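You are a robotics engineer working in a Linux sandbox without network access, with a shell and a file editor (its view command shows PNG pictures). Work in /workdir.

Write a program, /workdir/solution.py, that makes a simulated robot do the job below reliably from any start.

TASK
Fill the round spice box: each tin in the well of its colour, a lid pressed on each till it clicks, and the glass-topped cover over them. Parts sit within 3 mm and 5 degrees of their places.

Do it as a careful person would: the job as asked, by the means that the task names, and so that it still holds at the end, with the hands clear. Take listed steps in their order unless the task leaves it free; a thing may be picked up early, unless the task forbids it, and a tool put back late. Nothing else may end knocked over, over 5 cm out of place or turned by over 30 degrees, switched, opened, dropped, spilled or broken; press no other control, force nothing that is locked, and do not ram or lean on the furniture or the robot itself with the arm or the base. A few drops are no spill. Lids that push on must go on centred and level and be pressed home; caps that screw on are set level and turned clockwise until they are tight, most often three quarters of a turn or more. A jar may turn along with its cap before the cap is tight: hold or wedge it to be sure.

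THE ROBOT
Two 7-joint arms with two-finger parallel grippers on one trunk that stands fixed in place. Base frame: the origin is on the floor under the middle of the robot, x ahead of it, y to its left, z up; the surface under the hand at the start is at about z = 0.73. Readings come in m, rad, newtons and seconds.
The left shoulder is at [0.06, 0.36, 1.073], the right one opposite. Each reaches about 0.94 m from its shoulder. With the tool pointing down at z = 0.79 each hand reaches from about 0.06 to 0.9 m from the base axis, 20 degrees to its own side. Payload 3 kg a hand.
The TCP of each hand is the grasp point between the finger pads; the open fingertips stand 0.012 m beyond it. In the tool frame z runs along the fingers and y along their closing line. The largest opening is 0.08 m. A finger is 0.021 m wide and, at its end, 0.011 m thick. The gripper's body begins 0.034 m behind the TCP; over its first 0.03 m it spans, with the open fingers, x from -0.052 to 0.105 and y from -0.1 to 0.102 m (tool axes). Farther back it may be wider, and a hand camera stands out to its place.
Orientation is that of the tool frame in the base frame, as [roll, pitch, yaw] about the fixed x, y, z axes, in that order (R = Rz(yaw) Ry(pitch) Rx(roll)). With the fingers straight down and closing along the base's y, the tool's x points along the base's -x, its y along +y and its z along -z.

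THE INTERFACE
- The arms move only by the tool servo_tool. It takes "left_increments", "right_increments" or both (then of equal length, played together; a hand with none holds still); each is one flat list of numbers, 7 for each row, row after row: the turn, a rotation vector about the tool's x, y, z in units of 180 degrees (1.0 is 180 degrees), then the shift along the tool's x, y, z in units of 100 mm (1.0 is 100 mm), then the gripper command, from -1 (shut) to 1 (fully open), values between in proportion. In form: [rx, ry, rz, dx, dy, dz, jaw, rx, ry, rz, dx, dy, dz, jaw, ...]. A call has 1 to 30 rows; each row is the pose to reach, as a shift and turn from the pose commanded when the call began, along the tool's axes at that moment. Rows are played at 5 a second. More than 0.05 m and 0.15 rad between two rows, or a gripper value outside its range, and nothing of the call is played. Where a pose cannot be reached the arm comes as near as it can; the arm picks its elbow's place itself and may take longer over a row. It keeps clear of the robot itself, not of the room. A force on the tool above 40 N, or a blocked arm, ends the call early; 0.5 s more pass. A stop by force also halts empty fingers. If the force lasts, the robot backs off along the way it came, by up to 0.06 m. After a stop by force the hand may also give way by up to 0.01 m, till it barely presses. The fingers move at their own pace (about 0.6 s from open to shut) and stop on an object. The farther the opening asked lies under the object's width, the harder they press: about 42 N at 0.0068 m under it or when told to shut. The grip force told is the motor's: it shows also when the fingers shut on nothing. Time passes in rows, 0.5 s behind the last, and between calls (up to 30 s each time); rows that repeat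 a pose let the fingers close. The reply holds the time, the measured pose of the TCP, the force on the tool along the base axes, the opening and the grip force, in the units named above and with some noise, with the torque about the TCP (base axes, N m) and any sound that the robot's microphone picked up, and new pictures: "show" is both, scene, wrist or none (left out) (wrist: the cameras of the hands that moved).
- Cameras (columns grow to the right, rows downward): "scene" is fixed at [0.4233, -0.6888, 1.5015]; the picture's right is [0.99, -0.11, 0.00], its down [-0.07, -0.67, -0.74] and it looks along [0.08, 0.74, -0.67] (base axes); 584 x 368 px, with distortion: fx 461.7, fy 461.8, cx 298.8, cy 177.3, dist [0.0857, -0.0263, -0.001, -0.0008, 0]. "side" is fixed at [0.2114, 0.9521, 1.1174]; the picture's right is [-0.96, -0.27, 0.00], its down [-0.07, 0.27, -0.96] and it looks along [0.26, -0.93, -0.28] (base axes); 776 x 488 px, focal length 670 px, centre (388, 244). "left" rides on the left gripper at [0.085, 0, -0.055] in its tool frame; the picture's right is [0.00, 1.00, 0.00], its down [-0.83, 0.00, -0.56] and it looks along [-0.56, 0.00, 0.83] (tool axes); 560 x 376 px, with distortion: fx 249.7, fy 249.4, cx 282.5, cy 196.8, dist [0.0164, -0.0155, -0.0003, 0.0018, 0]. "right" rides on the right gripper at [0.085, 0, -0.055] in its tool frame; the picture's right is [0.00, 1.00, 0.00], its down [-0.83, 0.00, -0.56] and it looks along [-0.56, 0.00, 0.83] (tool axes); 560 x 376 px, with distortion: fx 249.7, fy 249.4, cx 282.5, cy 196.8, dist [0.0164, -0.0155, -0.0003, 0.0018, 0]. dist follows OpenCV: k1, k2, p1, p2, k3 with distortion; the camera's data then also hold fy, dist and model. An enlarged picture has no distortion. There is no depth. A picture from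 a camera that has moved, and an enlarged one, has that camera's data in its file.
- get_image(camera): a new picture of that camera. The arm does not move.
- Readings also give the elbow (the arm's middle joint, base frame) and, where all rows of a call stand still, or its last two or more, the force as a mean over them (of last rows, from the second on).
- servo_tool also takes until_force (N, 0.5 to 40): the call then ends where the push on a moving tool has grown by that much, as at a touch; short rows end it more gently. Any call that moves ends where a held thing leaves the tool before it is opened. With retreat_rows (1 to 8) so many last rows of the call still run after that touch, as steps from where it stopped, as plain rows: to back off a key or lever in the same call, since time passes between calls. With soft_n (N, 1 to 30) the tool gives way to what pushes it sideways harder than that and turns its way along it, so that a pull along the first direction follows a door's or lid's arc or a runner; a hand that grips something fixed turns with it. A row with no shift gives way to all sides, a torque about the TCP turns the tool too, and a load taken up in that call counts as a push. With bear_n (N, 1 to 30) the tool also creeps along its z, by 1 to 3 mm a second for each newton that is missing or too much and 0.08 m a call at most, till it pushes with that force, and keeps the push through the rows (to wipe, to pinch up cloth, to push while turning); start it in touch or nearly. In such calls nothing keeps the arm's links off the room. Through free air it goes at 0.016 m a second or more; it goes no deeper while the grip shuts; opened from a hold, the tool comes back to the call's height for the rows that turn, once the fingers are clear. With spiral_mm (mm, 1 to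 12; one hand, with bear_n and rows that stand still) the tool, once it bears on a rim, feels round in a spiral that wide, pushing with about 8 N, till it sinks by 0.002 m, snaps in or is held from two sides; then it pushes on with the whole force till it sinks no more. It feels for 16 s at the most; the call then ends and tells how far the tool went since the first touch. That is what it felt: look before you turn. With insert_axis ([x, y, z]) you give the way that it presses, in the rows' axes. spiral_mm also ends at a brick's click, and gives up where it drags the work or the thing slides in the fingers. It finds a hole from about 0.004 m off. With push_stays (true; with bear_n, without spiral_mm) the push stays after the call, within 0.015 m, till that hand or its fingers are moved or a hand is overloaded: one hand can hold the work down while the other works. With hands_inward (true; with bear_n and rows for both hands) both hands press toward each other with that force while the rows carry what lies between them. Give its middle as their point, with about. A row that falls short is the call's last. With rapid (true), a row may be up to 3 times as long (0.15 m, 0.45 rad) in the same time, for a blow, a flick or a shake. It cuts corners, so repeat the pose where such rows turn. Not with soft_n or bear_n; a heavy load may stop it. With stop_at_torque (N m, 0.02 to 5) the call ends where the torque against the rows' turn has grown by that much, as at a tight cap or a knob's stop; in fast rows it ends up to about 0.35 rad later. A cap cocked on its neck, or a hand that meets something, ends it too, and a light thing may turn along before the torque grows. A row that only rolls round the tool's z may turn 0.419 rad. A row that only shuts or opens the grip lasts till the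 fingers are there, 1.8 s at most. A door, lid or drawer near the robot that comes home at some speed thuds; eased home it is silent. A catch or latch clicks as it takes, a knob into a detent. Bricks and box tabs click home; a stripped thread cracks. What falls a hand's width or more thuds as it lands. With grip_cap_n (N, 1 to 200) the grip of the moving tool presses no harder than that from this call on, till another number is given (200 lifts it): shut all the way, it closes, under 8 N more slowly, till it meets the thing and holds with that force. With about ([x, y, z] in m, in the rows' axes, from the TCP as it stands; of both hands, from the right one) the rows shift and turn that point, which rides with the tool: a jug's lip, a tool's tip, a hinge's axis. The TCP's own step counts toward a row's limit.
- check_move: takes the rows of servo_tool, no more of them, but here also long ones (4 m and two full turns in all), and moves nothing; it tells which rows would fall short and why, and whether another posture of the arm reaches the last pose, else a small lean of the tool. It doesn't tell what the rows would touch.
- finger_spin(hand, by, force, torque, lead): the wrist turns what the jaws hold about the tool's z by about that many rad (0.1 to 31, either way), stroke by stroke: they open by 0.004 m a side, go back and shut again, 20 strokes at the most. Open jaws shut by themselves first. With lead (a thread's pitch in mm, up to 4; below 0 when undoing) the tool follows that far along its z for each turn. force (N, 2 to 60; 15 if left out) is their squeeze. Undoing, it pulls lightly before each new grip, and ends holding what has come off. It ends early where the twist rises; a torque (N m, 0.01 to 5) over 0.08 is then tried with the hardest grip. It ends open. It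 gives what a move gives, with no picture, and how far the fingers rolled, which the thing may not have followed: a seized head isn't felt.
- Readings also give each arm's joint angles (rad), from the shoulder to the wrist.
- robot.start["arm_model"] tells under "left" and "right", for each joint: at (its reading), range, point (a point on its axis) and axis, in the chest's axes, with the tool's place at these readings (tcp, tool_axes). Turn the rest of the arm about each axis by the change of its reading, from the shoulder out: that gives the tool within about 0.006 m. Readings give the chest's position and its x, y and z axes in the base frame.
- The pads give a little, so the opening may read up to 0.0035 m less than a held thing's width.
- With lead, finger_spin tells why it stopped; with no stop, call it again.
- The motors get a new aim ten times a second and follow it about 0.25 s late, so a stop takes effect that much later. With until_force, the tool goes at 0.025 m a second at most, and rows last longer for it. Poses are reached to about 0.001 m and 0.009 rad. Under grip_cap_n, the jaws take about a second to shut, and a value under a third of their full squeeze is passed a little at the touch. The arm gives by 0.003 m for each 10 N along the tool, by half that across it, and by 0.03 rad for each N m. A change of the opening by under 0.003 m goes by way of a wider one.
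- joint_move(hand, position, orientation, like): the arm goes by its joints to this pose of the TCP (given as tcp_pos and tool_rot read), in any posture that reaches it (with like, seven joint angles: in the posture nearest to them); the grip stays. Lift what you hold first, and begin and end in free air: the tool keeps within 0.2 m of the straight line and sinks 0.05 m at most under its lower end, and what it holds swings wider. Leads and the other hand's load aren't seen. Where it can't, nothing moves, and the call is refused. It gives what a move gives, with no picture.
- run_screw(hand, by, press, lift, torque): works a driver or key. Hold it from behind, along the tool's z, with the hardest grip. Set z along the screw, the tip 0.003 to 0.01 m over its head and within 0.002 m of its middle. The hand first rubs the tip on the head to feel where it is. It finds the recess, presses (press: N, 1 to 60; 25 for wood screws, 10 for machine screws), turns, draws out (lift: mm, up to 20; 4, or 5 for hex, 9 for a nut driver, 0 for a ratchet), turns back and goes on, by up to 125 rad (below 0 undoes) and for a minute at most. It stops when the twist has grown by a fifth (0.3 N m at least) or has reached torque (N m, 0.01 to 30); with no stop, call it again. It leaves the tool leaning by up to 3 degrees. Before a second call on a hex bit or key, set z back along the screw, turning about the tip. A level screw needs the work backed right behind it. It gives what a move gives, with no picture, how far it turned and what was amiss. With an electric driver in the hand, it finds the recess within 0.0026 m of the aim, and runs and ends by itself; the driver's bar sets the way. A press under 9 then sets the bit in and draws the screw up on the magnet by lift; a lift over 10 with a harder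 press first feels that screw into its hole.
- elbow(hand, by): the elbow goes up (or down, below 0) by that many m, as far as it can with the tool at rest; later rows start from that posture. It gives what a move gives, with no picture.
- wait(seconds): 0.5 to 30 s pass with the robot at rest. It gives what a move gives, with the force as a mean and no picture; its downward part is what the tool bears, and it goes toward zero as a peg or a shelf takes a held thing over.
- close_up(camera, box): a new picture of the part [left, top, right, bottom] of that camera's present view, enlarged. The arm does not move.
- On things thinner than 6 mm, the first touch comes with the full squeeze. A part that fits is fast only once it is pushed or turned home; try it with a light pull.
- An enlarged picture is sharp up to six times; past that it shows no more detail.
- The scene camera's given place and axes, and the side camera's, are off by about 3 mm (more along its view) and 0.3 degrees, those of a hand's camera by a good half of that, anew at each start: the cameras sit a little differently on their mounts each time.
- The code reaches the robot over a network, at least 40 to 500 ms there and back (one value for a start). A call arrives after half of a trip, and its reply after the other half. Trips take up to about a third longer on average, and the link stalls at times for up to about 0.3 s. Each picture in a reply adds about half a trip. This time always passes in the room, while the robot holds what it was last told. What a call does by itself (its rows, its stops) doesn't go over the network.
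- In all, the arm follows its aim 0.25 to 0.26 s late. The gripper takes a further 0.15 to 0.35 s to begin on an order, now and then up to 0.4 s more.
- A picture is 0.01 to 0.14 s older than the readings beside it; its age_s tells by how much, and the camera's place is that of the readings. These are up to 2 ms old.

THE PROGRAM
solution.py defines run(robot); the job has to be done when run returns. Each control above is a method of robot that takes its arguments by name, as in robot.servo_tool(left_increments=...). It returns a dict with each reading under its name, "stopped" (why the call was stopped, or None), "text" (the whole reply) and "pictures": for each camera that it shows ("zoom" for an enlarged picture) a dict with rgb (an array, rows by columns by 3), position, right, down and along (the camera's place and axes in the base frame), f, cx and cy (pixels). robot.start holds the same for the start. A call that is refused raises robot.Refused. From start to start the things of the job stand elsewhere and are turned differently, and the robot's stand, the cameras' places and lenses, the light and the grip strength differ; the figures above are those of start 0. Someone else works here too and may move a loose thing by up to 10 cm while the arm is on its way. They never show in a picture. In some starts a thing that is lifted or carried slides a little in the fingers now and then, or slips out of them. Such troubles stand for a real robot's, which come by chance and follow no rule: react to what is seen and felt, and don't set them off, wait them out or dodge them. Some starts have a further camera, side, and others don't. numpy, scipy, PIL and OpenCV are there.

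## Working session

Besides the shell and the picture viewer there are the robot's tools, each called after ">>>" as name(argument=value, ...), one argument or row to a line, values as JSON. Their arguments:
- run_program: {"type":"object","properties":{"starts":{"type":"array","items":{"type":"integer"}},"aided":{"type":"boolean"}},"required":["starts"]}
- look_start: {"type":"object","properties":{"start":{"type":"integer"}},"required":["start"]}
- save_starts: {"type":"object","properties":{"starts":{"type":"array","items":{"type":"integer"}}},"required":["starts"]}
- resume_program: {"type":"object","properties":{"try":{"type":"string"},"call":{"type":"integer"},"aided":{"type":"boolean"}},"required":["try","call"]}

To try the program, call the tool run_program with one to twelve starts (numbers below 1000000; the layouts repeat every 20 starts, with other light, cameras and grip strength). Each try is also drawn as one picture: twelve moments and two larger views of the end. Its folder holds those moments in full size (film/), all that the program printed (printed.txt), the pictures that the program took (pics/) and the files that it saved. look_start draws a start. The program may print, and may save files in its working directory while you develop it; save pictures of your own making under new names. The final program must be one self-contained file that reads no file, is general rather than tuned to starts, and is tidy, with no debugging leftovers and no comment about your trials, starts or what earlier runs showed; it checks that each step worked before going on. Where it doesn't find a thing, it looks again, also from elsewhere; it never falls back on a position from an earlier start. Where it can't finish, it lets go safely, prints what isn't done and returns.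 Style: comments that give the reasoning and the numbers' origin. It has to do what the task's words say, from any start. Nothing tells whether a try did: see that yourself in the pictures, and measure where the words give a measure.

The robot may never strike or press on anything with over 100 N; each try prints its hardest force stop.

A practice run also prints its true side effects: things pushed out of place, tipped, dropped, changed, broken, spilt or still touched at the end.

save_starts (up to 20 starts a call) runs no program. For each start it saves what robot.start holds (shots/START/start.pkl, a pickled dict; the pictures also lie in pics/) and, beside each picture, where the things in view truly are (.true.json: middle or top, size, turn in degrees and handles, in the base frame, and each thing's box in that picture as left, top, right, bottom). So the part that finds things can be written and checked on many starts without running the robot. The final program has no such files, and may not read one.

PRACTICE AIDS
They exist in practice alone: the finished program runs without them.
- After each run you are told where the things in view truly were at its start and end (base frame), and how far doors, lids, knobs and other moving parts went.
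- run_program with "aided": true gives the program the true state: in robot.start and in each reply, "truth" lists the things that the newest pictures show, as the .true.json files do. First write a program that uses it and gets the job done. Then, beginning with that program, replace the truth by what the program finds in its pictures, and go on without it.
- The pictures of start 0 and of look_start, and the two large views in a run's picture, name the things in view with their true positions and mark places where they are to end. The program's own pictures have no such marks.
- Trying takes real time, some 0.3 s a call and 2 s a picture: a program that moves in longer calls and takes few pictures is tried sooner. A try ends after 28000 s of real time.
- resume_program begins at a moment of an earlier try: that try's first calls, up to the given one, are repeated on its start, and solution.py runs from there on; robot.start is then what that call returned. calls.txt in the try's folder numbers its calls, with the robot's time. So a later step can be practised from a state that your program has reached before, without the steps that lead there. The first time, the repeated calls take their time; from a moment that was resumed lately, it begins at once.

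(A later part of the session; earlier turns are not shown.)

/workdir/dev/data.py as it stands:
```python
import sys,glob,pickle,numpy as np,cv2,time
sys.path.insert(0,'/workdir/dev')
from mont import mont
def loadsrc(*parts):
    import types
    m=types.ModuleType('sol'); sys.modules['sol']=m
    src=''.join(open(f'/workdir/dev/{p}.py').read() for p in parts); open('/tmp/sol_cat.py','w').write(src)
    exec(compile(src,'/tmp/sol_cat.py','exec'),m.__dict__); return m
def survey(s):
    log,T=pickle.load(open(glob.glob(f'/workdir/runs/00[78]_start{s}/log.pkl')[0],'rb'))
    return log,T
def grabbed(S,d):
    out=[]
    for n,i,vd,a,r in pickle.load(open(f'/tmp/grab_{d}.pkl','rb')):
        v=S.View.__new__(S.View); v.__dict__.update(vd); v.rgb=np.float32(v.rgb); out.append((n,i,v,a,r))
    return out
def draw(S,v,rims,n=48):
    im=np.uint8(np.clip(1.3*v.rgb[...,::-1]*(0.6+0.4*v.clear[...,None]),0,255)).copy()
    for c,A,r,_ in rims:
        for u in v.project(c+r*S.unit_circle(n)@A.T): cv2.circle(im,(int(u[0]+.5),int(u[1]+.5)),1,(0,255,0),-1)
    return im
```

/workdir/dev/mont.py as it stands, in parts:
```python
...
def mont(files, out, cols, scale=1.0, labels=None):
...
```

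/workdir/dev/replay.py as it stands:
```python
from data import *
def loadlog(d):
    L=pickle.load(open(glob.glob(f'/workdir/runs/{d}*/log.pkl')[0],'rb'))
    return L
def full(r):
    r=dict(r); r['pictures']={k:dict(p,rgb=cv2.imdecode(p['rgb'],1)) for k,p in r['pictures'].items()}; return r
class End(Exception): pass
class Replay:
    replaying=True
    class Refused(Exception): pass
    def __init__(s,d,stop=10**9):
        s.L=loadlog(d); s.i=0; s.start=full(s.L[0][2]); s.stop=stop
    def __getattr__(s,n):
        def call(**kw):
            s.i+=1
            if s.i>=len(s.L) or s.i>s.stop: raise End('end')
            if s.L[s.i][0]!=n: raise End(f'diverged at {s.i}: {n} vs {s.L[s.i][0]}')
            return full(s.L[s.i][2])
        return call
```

```bash
cd /workdir/runs; sed -n '/#126/,/#161/p' 011_start43/notes.txt | cut -c1-120 | head -50; echo; awk '$1>140 && $1<206' 011_start52/notes.txt | cut -c1-120 | grep -v load | head -40; python3 - <<'E'
import sys; sys.path.insert(0,'/workdir/dev')
from replay import *
L=loadlog('011_start44')
for i in (70,71,72): print(i,L[i][0],[l for l in L[i][2]['text'].split('\n') if not l.startswith(('right','chest'))])
E
```

```text
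143 #72   miss [-0.42 0.15] 
145 #73   miss [0.78 0.05] 
147 #74   press True False [-0.05 -0.45 16.14] [-1.30 -0.90 -1.00]
149 #76   press True False [0.14 0.18 0.48] [-1.20 0.30 -0.20]
152 #79 grip tin yellow [0.437 0.354] left [0.000 0.000] 29.00
155 #81 seen [1.04 -0.06]
155 #81 shade yellow [-0.08 -0.03 0.11]
161 #84 gripped [-0.25 -0.15 -4.08] 44.40
167 #87 block fits 0.83 0.48
167 #87 block [-0.22 0.33 -0.57]
170 #89   miss [0.40 -1.04] 
172 #90   miss [-0.57 0.74] 
173 #91   press True False [-0.23 0.36 16.63] [-0.80 -0.60 -0.80]
175 #93   press True False [0.31 0.10 16.72] [-1.80 0.40 1.20]
176 #95   press True False [0.07 -0.90 15.50] [-2.50 0.70 0.10]
180 #99 block fits 0.86 0.45
180 #99 block [0.07 0.04 -0.05]
183 #101   miss [0.40 -0.25] 
185 #102   miss [-0.70 0.55] 
186 #103   press True False [-0.02 0.22 16.85] [-0.90 -1.20 -0.20]
188 #105   press True False [-0.01 0.00 16.47] [-1.40 0.50 0.40]
190 #107   press True False [-0.16 -0.46 14.95] [-2.50 -0.20 -0.90]
193 #111 block fits 0.81 0.46
193 #111 block [0.21 -0.07 0.38]
196 #113   miss [-0.44 0.05] 
198 #114   miss [0.36 0.45] 
200 #115   press True False [-0.16 -0.35 16.98] [-0.50 0.80 -0.20]
201 #117   press True False [-0.11 -0.37 16.58] [-1.50 0.10 0.60]
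203 #119   press True False [0.42 -0.26 16.61] [0.00 0.30 0.30]
205 #121 TROUBLE a tin doesn't go home
70 servo_tool ['time: 137.5', 'left_tcp_pos: [0.2751, 0.2223, 0.7692]', 'left_tool_rot: [3.139, 0.002, -3.137]', 'left_contact_force: [-0.4, -0.1, -1.3]', 'left_mean force: [-0.04, 0.11, 0.09]', 'left_moment: [0.01, 0.02, -0.02]', 'left_gripper_width: 0.0445', 'left_finger_force: 30.1', 'left_joint angles: [2.246, 0.672, -1.134, 2.922, 1.723, 0.606, -0.539]', 'left_elbow: [-0.0207, 0.1375, 1.2967]', "left joints allow a turn about the tool's z of: [3.142, -2.618]"]
71 servo_tool ['time: 138.7', 'left_tcp_pos: [0.2757, 0.2227, 0.8146]', 'left_tool_rot: [3.139, 0.002, -3.137]', 'left_contact_force: [-0.2, -0.1, -1.0]', 'left_moment: [-0.01, 0.02, -0.02]', 'left_gripper_width: 0.0445', 'left_finger_force: 29.6', 'left_joint angles: [2.573, 0.604, -1.515, 3.014, 1.442, 0.607, -0.342]', 'left_elbow: [-0.0495, 0.1902, 1.3272]', "left hand out of reach, approached as far as the arm can: row 3 (row 3: the arm would meet the robot's body; short by 0.023 m and 0.0 rad)", "left joints allow a turn about the tool's z of: [0.175, -2.443]"]
72 servo_tool ['time: 139.4', 'left_tcp_pos: [0.2757, 0.2227, 0.8147]', 'left_tool_rot: [3.139, 0.002, -3.137]', 'left_contact_force: [-0.2, 1.1, -0.6]', 'left_moment: [-0.01, -0.01, 0.01]', 'left_gripper_width: 0.0445', 'left_finger_force: 29.6', 'left_joint angles: [2.573, 0.604, -1.517, 3.014, 1.442, 0.607, -0.342]', 'left_elbow: [-0.0495, 0.1902, 1.3272]', "left hand out of reach, approached as far as the arm can: row 1 (row 1: the arm would meet the robot's body; short by 0.018 m and 0.0 rad)", "left joints allow a turn about the tool's z of: [0.175, -2.443]"]
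```

```bash
cd /workdir/runs; grep -n "TROUBLE a tin doesn" 011_start43/notes.txt | head -1; awk '$1>205 && $1<302' 011_start43/notes.txt | cut -c1-120 | head -60; python3 - <<'E'
import sys; sys.path.insert(0,'/workdir/dev')
from replay import *
ims=[];labs=[]
for d,idx in (('011_start52',(87,92,96,120)),('011_start43',(156,160,219,278))):
    L=loadlog(d)
    for i in idx:
        while not L[i][2]['pictures']: i+=1
        ims.append(list(full(L[i][2])['pictures'].values())[0]['rgb'][...,::-1].copy()); labs.append(f'{d} {i}')
mont([np.uint8(np.clip(i*1.4,0,255)) for i in ims],'/workdir/dev/m0.png',4,0.7,labs)
E
```

```text
93:301 #161 TROUBLE a tin doesn't go home
228 #117 block 0.78 [389.00 35.00 620.35]
228 #117   w [0.56 0.58 0.92 0.87 0.82 0.66 0.87]
228 #117   t [0.64 0.68 0.07 0.12 0.15 0.11 0.07]
228 #117   l [0.22 0.34 -0.05 -0.03 0.01 -0.04 0.00]
228 #117 cover 1 [0.93]
228 #117 lid 7 [0.97, 0.97, 0.96, 0.95, 0.95, 0.93, 0.9]
228 #117 tin 5 [0.86, 0.77, 0.71, 0.68, 0.59, 0.37, 0.36]
228 #118 grip tin yellow [0.322 0.281] left [15.00 0.00] 8.03
248 #120 seen [-0.13 -0.79]
248 #120 shade yellow [-0.02 -0.08 0.15]
254 #123 gripped [-0.05 -0.41 -5.14] 44.60
262 #127 load [1.11 0.01 -0.79] -0.34 1.00
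262 #127 block fits 0.87 0.49
262 #127 block [-0.85 0.01 -0.06]
265 #129   miss [0.11 0.04] 
267 #130   miss [-0.89 -0.06] 
268 #131   press True False [0.13 0.10 16.49] [-0.50 0.70 -0.10]
268 #132 load [-0.24 -0.11 0.10] -0.13 1.00
269 #133   press True False [0.06 0.14 15.99] [-1.00 1.20 0.80]
269 #134 load [0.76 0.00 -0.24] -2.38 1.00
271 #135   press True False [1.99 -0.69 15.88] [-0.40 0.50 -1.30]
271 #136 load [10.18 -0.08 -2.92] -8.29 0.97
276 #139 load [-0.01 -0.01 0.13] -0.19 0.97
276 #139 block fits 0.83 0.46
276 #139 block [0.17 0.25 -0.40]
279 #141   miss [0.82 -0.27] 
281 #142   miss [-0.00 0.00] stopped in row 6 (left hand): the force on the tool changed by as much as was asked; the co
283 #143   press True False [0.84 -0.52 23.51] [0.00 1.00 0.30]
283 #144 load [-0.23 0.03 0.33] -3.06 1.00
284 #145   press True False [3.61 -2.07 21.92] [0.00 -1.00 -0.10]
284 #146 load [-0.20 0.02 0.30] -1.90 0.98
286 #147   press True False [4.98 -2.36 20.90] [-0.20 -0.30 -0.20]
286 #148 load [-0.18 -0.02 0.14] -1.89 1.00
289 #151 load [0.09 0.07 -0.01] -0.03 0.98
289 #151 block fits 0.80 0.58
289 #151 block [-0.07 -0.08 0.35]
292 #153   miss [-0.06 0.05] 
294 #154   miss [0.24 -0.15] 
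296 #155   press True False [-1.98 1.19 6.07] [-3.80 3.60 2.10]
296 #156 load [0.35 -0.03 -0.25] 0.58 0.98
297 #157   press True False [-2.53 1.39 6.31] [-4.10 2.30 2.20]
297 #158 load [-0.06 0.00 0.07] -0.26 0.98
299 #159   press True False [-2.09 0.93 5.59] [-4.10 1.90 0.40]
299 #160 load [0.44 0.00 -0.13] -0.84 0.98
301 #161 TROUBLE a tin doesn't go home
```

View /workdir/dev/m0.png

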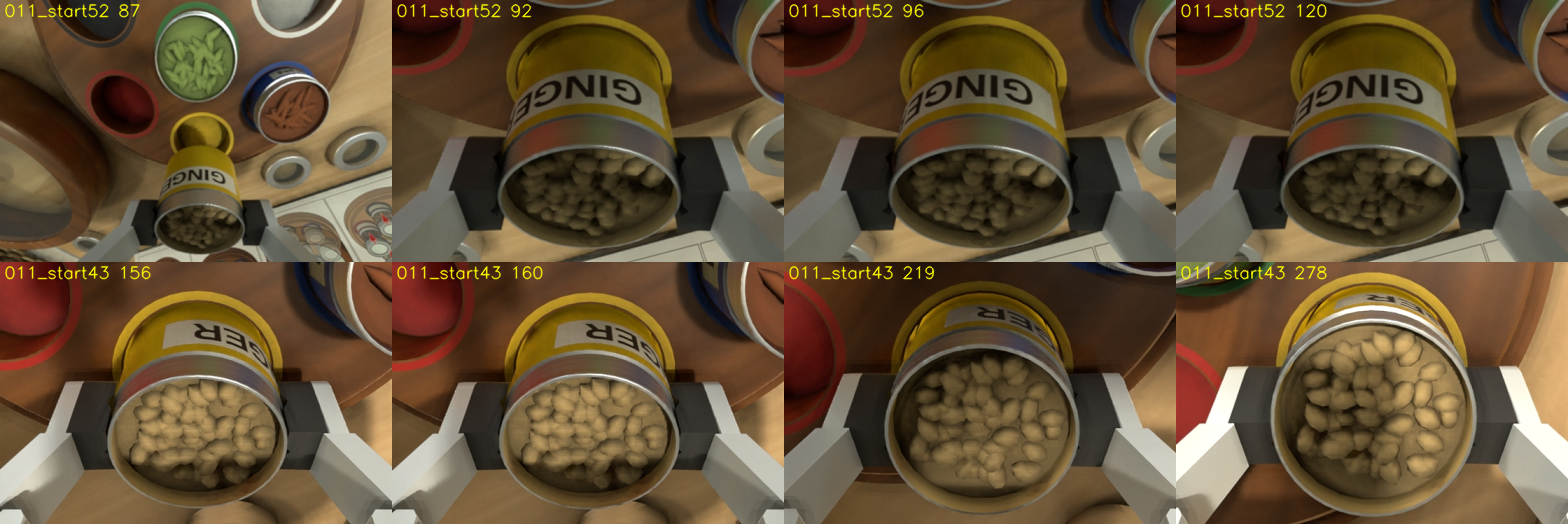

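```bash
cd /workdir/dev; cat > stats.py <<'E'
import re,glob,sys,numpy as np
def nums(l): return [float(x) for x in re.findall(r'-?\d+\.\d+',l)]
rows={}
for f in sorted(sum([glob.glob(f'/workdir/runs/{p}*/notes.txt') for p in sys.argv[1:]],[])):
    kind=None; per={}
    for l in open(f):
        w=l.split(); t=' '.join(w[2:])
        if t.startswith('grip '): kind=w[3]; hand='left' if 'left' in t else 'right'; first=dict(load=1,press=1,tin=1)
        if t.startswith('load') and first.pop('load',0): per.setdefault((kind,'load',hand),[]).append(nums(t)[:4])
        if t.startswith('tin at') and first.pop('tin',0): per.setdefault((kind,'tin at',hand),[]).append(nums(t))
        if t.startswith('press') and first.pop('press',0):
            n=nums(t); per.setdefault((kind,'caught' if n[2]>1.5 else 'home',hand),[]).append(n[:6])
    for k,v in per.items(): rows.setdefault(k,[]).extend(v)
    print(f[14:25],' '.join(f"{k[0]}/{k[1]}/{k[2][0]} {np.median(v,0).round(1)}" for k,v in per.items() if k[1]=='load' and k[0]!='cover'))
np.set_printoptions(suppress=True)
for k,v in sorted(rows.items()): print(k,len(v),np.median(v,0).round(2),'sd',(1.48*np.median(abs(v-np.median(v,0)),0)).round(2))
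E
python3 stats.py 011_
```

```text
011_start43 tin/load/l [ 0.5 -0.  -0.5 -0.2] lid/load/l [ 1.  -0.1 -0.9  0.2] lid/load/r [-0.1  0.1 -0.6  0.2]
011_start44 tin/load/l [-0.3 -0.1 -0.4 -0.3]
011_start45 tin/load/l [ 0.3  0.1 -0.4  0.2] lid/load/l [ 0.5  0.1 -1.2  0.3] lid/load/r [-0.3 -0.  -0.5  0.1]
011_start52 tin/load/l [ 1.   0.  -0.5  0.1]
011_start55 tin/load/l [-0.2 -0.  -0.4  0.1] lid/load/l [ 0.2 -0.  -1.   0.2] lid/load/r [-0.3 -0.  -0.9  0.2]
011_start59 tin/load/l [ 0.6 -0.1 -0.3 -0.1] lid/load/l [ 0.5 -0.1 -0.8 -0. ] lid/load/r [-0.4  0.2 -0.4 -0. ]
('cover', 'home', 'right') 4 [ 0.3   0.24  0.97  0.3  -0.6  -2.8 ] sd [0.65 0.13 0.09 0.15 0.3  0.74]
('cover', 'load', 'right') 4 [-0.34  0.08 -1.    0.01] sd [0.07 0.22 0.05 0.07]
('lid', 'caught', 'left') 1 [1.64 0.18 3.39 1.   0.1  0.5 ] sd [0. 0. 0. 0. 0. 0.]
('lid', 'caught', 'right') 1 [ 0.03 -0.58  5.76 -0.2  -0.5  -0.9 ] sd [0. 0. 0. 0. 0. 0.]
('lid', 'home', 'left') 13 [-0.15  0.45  0.72 -0.5   0.4  -0.2 ] sd [0.43 0.34 0.34 0.59 0.59 1.04]
('lid', 'home', 'right') 13 [ 0.38  0.5   0.3  -0.3   0.    0.7 ] sd [0.41 0.31 0.22 0.59 0.44 0.59]
('lid', 'load', 'left') 14 [ 0.48 -0.04 -0.96  0.2 ] sd [0.31 0.07 0.17 0.23]
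('lid', 'load', 'right') 14 [-0.33  0.07 -0.55  0.12] sd [0.27 0.13 0.17 0.15]
('lid', 'tin at', 'left') 14 [ 0.06 -0.37] sd [0.44 0.41]
('lid', 'tin at', 'right') 14 [-0.77 -0.15] sd [0.47 0.67]
('tin', 'caught', 'left') 13 [ 0.08  0.1  16.14 -0.5   0.3  -0.4 ] sd [0.46 0.38 0.56 0.89 0.59 0.59]
('tin', 'home', 'left') 21 [ 0.05  0.24  0.31 -0.2   0.6   0.7 ] sd [0.38 0.61 0.22 0.44 0.44 0.3 ]
('tin', 'load', 'left') 34 [ 0.37 -0.02 -0.36 -0.  ] sd [0.7  0.09 0.32 0.22]
```

```bash
cd /workdir/dev; ls; cat build.sh; cat p0_head.py; cat p2_motion.py
```

```text
base0.py
build.sh
cards.pkl
cols.pkl
data.py
grab.py
m0.png
m1.png
mont.py
mounts.pkl
p0_head.py
p1_vision.py
p2_motion.py
p3_job.py
p9_dev.py
replay.py
stats.py
t1.py
t10.py
t11.py
t2.py
t3.py
t4.py
t5.py
t5b.py
t5c.py
t6.py
t7.py
t8.py
t9.py
truth.py
vis0.py
#!/bin/sh
# dev build: parts + dev hooks
cd /workdir/dev; cat p0_head.py p1_vision.py p2_motion.py p3_job.py p9_dev.py > ../solution.py; python3 -m py_compile ../solution.py && wc -l ../solution.py
"""Fill the round spice box: tins into their wells, a lid on each, the cover on top.

The hand cameras do all the seeing. A survey from above maps the parts and the
instruction card; the painted rings of the block then serve to calibrate both
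cameras. Each part is measured again just before it is gripped, and once more in
the fingers, together with its place, just before it is set down. Whenever a look
or a touch disagrees with the map, the table is surveyed anew.

Lengths are in metres, angles in radians, and "height" is above the table top.
"""
import copy
import itertools
from dataclasses import dataclass

import cv2
import numpy as np
from scipy import ndimage
from scipy.optimize import least_squares, linear_sum_assignment
from scipy.spatial.transform import Rotation

# Sizes of the parts, measured in calibrated hand-camera pictures and by touch.
TABLE_Z = 0.73            # as given; the calibration refines it
BLOCK_R, BLOCK_H = 0.106, 0.030
STEP_H = 0.022            # the shoulder of the block on which the cover rests
WELL_PITCH, WELL_FLOOR = 0.0683, 0.012
RING_R = 0.0275           # outer edge of the painted ring round a well
TIN_R, TIN_H = 0.023, 0.044
RIM_R = 0.0216            # middle of the tin's 1 mm wide steel rim
LID_R, LID_H = 0.0255, 0.012
WINDOW_R, LID_TOP_R = 0.017, 0.0248     # edges of the lid's flat steel ring
TIN_SEATED_H = WELL_FLOOR + TIN_H
LID_SEATED_H = 0.060
COVER_R, COVER_H, GLASS_R = 0.106, 0.046, 0.0887
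KNOB_R, KNOB_H = 0.014, 0.076
CARD_WIDTH, CARD_H, CARD_LEAN = 0.42, 0.265, np.radians(30)
WALL_BEHIND_CARD = 0.19   # from the card's foot to the table's far edge

# Each kind of part: its radius and height, its foot's height when it is home and
# where it first meets its seat, and the width by which the fingers take it.
RADIUS = {"tin": TIN_R, "lid": LID_R, "cover": COVER_R}
HEIGHT = {"tin": TIN_H, "lid": LID_H, "cover": COVER_H}
HOME = {"tin": WELL_FLOOR, "lid": LID_SEATED_H - LID_H, "cover": STEP_H}
MOUTH = {"tin": BLOCK_H, "lid": TIN_SEATED_H, "cover": BLOCK_H}
WIDTH = {"tin": 2 * TIN_R, "lid": 2 * LID_R, "cover": 2 * KNOB_R}

# The colours in the order of the card, as the hand cameras show them on the painted
# rings and on the tins' walls, which the table lights from below.
COLOURS = {"green": ((62, 98, 51), (36, 43, 17)),
           "blue": ((61, 75, 113), (32, 32, 38)),
           "yellow": ((121, 96, 27), (74, 56, 10)),
           "red": ((94, 32, 24), (59, 21, 10)),
           "black": ((35, 30, 26), (28, 21, 11)),
           "purple": ((99, 67, 108), (44, 27, 33)),
           "white": ((186, 179, 160), (75, 66, 48))}

UP = np.array([0.0, 0.0, 1.0])
# The hand camera in the tool frame: its place, and its right, down, along axes.
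CAMERA_AT = np.array([0.085, 0.0, -0.055])
CAMERA_AXES = np.array([[0, 1, 0], [-0.8277, 0, -0.5612], [-0.5612, 0, 0.8277]]).T


def unit_circle(n):
    angle = np.arange(n) * 2 * np.pi / n
    return np.column_stack([np.cos(angle), np.sin(angle), np.zeros(n)])


def about_z(angle):
    cos, sin = np.cos(angle), np.sin(angle)
    return np.array([[cos, -sin, 0], [sin, cos, 0], [0, 0, 1]])


def attitude(yaw, lean):
    """The tool's axes. Poses are (x, y, z, yaw, lean) throughout.

    lean tips the hand toward its camera, about the closing line. That line stays
    level, so a part gripped with some lean is level again at that lean and any yaw.
    """
    cos, sin = np.cos(lean), np.sin(lean)
    return about_z(yaw) @ np.array([[-cos, 0, sin], [0, 1, 0], [-sin, 0, -cos]])


def at_height(point, z):
    return np.array([point[0], point[1], z])


def apart(a, b):
    """Distance as seen from above."""
    return float(np.hypot(a[0] - b[0], a[1] - b[1]))


def corners(low, high):
    return np.array(list(itertools.product(*zip(low, high))))


def finger_boxes(opening):
    """Both fingers in the tool frame: a slim tip, and a thicker part above it."""
    y = opening / 2
    return [((-0.0105, side * y, z0), (0.0105, side * (y + thick), z1))
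            for side in (-1, 1)
            for z0, z1, thick in ((-0.009, 0.012, 0.012), (-0.036, -0.009, 0.026))]



def cylinder(foot, radius, height, axes=np.eye(3)):
    """Points on a cylinder's wall, about 6 mm apart round it and 12 mm along it."""
    circle = radius * unit_circle(int(radius * 1000) + 1)
    levels = np.linspace(0, height, int(height / 0.012) + 2)
    return np.vstack([circle + level * UP for level in levels]) @ axes.T + foot


# ---------------------------------------------------------------------- arms

class Trouble(Exception):
    """A look or a touch disagreed with the map."""


def raised(pose, by):
    return pose + [0, 0, by, 0, 0]


def between(start, end, step, turn_step):
    """Evenly spaced poses after start, up to end."""
    change = end - start
    n = np.ceil(max(np.linalg.norm(change[:3]) / step, np.linalg.norm(change[3:]) / turn_step, 1))
    return [start + change * k / n for k in range(1, int(n) + 1)]


@dataclass
class Load:
    """A part in the fingers: the middle of its top in the tool frame, and the lean that levels it."""
    kind: str
    top: np.ndarray
    lean: float
    colour: str
    origin: np.ndarray      # the pose at which it was taken

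    def axes(self):
        return attitude(0, self.lean).T

    def foot(self):
        return self.top - HEIGHT[self.kind] * self.axes()[:, 2]

    def pose_over(self, foot, yaw):
        """The pose that puts the part level with its foot at this point."""
        return np.array([*(foot - attitude(yaw, self.lean) @ self.foot()), yaw, self.lean])


# The hand in the tool frame: its body as the robot's data give it, the camera on its
# bracket as the side camera shows it, and behind them the wrist as a cylinder.
HAND_BOXES = [((-0.045, -0.103, -0.11), (0.045, 0.103, -0.034)),
              ((0.0, -0.022, -0.16), (0.107, 0.022, -0.045))]
WRIST_R, WRIST_FROM = 0.055, -0.10


def clearance(points, pose, opening, load=None):
    """The least gap between the obstacles' points and the hand at this pose, with its load."""
    def gap(beyond):
        return (np.linalg.norm(beyond.clip(0), axis=1) + beyond.max(1).clip(None, 0)).min(initial=0.05)

    q = (points - pose[:3]) @ attitude(*pose[3:])
    q = q[(abs(q[:, :2]) < 0.15).all(1) & (q[:, 2] < 0.12)]
    gaps = [gap(np.maximum(np.minimum(a, b) - q, q - np.maximum(a, b)))
            for a, b in HAND_BOXES + finger_boxes(opening)]
    gaps.append(gap(np.column_stack([np.hypot(q[:, 0], q[:, 1]) - WRIST_R, q[:, 2] - WRIST_FROM])))
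    if load:
        q, half = (q - load.top) @ load.axes(), HEIGHT[load.kind] / 2
        gaps.append(gap(np.column_stack([np.hypot(q[:, 0], q[:, 1]) - RADIUS[load.kind],
                                         abs(q[:, 2] + half) - half])))
    return min(gaps)


class Arm:
    """One arm: its readings, the pose it was last told to reach (its aim), and its camera."""

    def __init__(self, robot, name):
        self.robot, self.name = robot, name
        self.side = 1 if name == "left" else -1
        self.lens = robot.start["pictures"][name]
        self.mount = np.zeros(6)
        self.load = None
        self.read(robot.start)
        self.jaw = 0.08
        self.aim_here()

    def read(self, reply):
        self.at = np.array(reply[self.name + "_tcp_pos"])
        self.axes = Rotation.from_euler("xyz", reply[self.name + "_tool_rot"]).as_matrix()
        self.width = reply[self.name + "_gripper_width"]
        self.force = np.array(reply[self.name + "_contact_force"])

    def aim_here(self):
        self.told_at, self.told_axes = self.at, self.axes
        self.aim = np.array([*self.at, np.arctan2(-self.axes[0, 1], self.axes[1, 1]),
                             -np.arcsin(self.axes[2, 0])])

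    def aim_at(self, pose):
        self.aim, self.told_at, self.told_axes = pose, pose[:3], attitude(*pose[3:])

    def rows(self, poses):
        """The poses as rows of servo_tool: turns and shifts from the pose last told, along its axes."""
        numbers = []
        for pose in poses:
            spin = Rotation.from_matrix(self.told_axes.T @ attitude(*pose[3:])).as_rotvec()
            shift = (pose[:3] - self.told_at) @ self.told_axes
            numbers += [*spin / np.pi, *shift * 10, self.jaw / 0.04 - 1]
        return [float(x) for x in numbers]

    def servo(self, rows, **options):
        """One call of servo_tool. Raises Trouble if the load is lost."""
        reply = self.robot.servo_tool(**{self.name + "_increments": rows}, **options)
        self.read(reply)
        if reply["stopped"] or "bear_n" in options:
            self.aim_here()
        if self.load and self.width < WIDTH[self.load.kind] - 0.008:
            kind, self.load = self.load.kind, None
            raise Trouble(f"the {kind} slipped out of the {self.name} hand")
        return reply

    def move(self, *stops):
        """Go through free air from stop to stop, and come to rest at the last."""
        poses, start = [], self.aim
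        for stop in stops:
            # The arm follows a row late: a repeated row keeps it from cutting the corner.
            poses += between(start, stop, 0.03 if self.load else 0.04, 0.13) + [stop]
            start = stop
        poses.append(start)
        for k in range(0, len(poses), 30):
            stopped = self.servo(self.rows(poses[k:k + 30]))["stopped"]
            if stopped:
                raise Trouble(f"the {self.name} arm {stopped}")
            self.aim_at(poses[k:k + 30][-1])
        if np.linalg.norm(self.at - self.told_at) > 0.008:
            self.aim_here()
            raise Trouble(f"the {self.name} arm fell short")
        # Rows count from a pose that the robot doesn't report. Its tally here is drawn a
        # quarter of the way toward each reading at rest, so that it can't drift away.
        twist = Rotation.from_matrix(self.told_axes.T @ self.axes).as_rotvec()
        self.told_at = self.told_at + (self.at - self.told_at) / 4
        self.told_axes = self.told_axes @ Rotation.from_rotvec(twist / 4).as_matrix()

    def lower(self, z, force, aside=(0, 0)):
        """Go straight down to z, or till the push has grown by this force."""
        start = self.aim + [*aside, 0, 0, 0]
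        end = raised(start, z - start[2])
        reply = self.servo(self.rows(between(start, end, 0.005, 0.13) + [end]), until_force=force)
        if not reply["stopped"]:
            self.aim_at(end)
        elif "row's line" in reply["stopped"]:
            self.aim_at(raised(end, self.at[2] - z))
        return reply

    def still_rows(self, n):
        return [0.0, 0.0, 0.0, 0.0, 0.0, 0.0, float(self.jaw / 0.04 - 1)] * n

    def set_jaws(self, opening):
        self.jaw = opening
        self.servo(self.still_rows(1))

    def may_reach(self, pose):
        """A quick test from the arm's build: the wrist sits 0.207 behind the TCP and 0.088 aside."""
        to_wrist = pose[:3] - 0.207 * attitude(*pose[3:])[:, 2] - [0.06, 0.36 * self.side, 1.073]
        span = np.hypot(np.hypot(*to_wrist[:2]) - 0.088, to_wrist[2])
        bearing = np.arctan2(to_wrist[1], to_wrist[0])
        return 0.15 < span < 0.70 and abs(pose[3] - bearing) < 2.0

    def can_reach(self, stops):
        return "every row is in reach" in self.robot.check_move(
            **{self.name + "_increments": self.rows(stops)})["text"]

    def look(self, points=None):
        """A picture of the hand's camera, enlarged to the part that shows these points."""
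        if points is None:
            picture = self.robot.get_image(camera=self.name)["pictures"][self.name]
        else:
            right, down, along = (self.axes @ CAMERA_AXES).T
            now = dict(self.lens, position=self.at + self.axes @ CAMERA_AT,
                       right=right, down=down, along=along)
            size = np.array(self.lens["rgb"].shape[1::-1])
            pixels = View(now, self.mount, self.width).project(points).clip(0, size)
            box = [int(x) for x in (*pixels.min(0), *pixels.max(0))]
            picture = self.robot.close_up(camera=self.name, box=box)["pictures"]["zoom"]
        view = View(picture, self.mount, self.width)
        self.at, self.axes = view.tool_at, view.tool_axes
        return view

    def load_foot(self):
        return self.at + self.axes @ self.load.foot()

    def load_bodies(self):
        """What the load hides from the camera; through the cover's glass it sees the block."""
        load = self.load
        if not load:
            return []
        axes = self.axes @ load.axes()
        if load.kind != "cover":
            return [cylinder(self.load_foot(), RADIUS[load.kind] + 0.001, HEIGHT[load.kind], axes)]
        top = self.at + self.axes @ load.top
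        wall = [cylinder(self.load_foot(), r, COVER_H, axes).reshape(-1, int(r * 1000) + 1, 3)
                for r in (COVER_R + 0.001, GLASS_R - 0.001)]
        wall = [w[:, np.linspace(0, w.shape[1] - 1, 25).astype(int)] for w in wall]
        wall[1] = wall[1][-1:]
        return [cylinder(top, KNOB_R + 0.002, KNOB_H - COVER_H, axes)] + [
            np.vstack([w[:, k:k + 2].reshape(-1, 3) for w in wall]) for k in range(24)]
```

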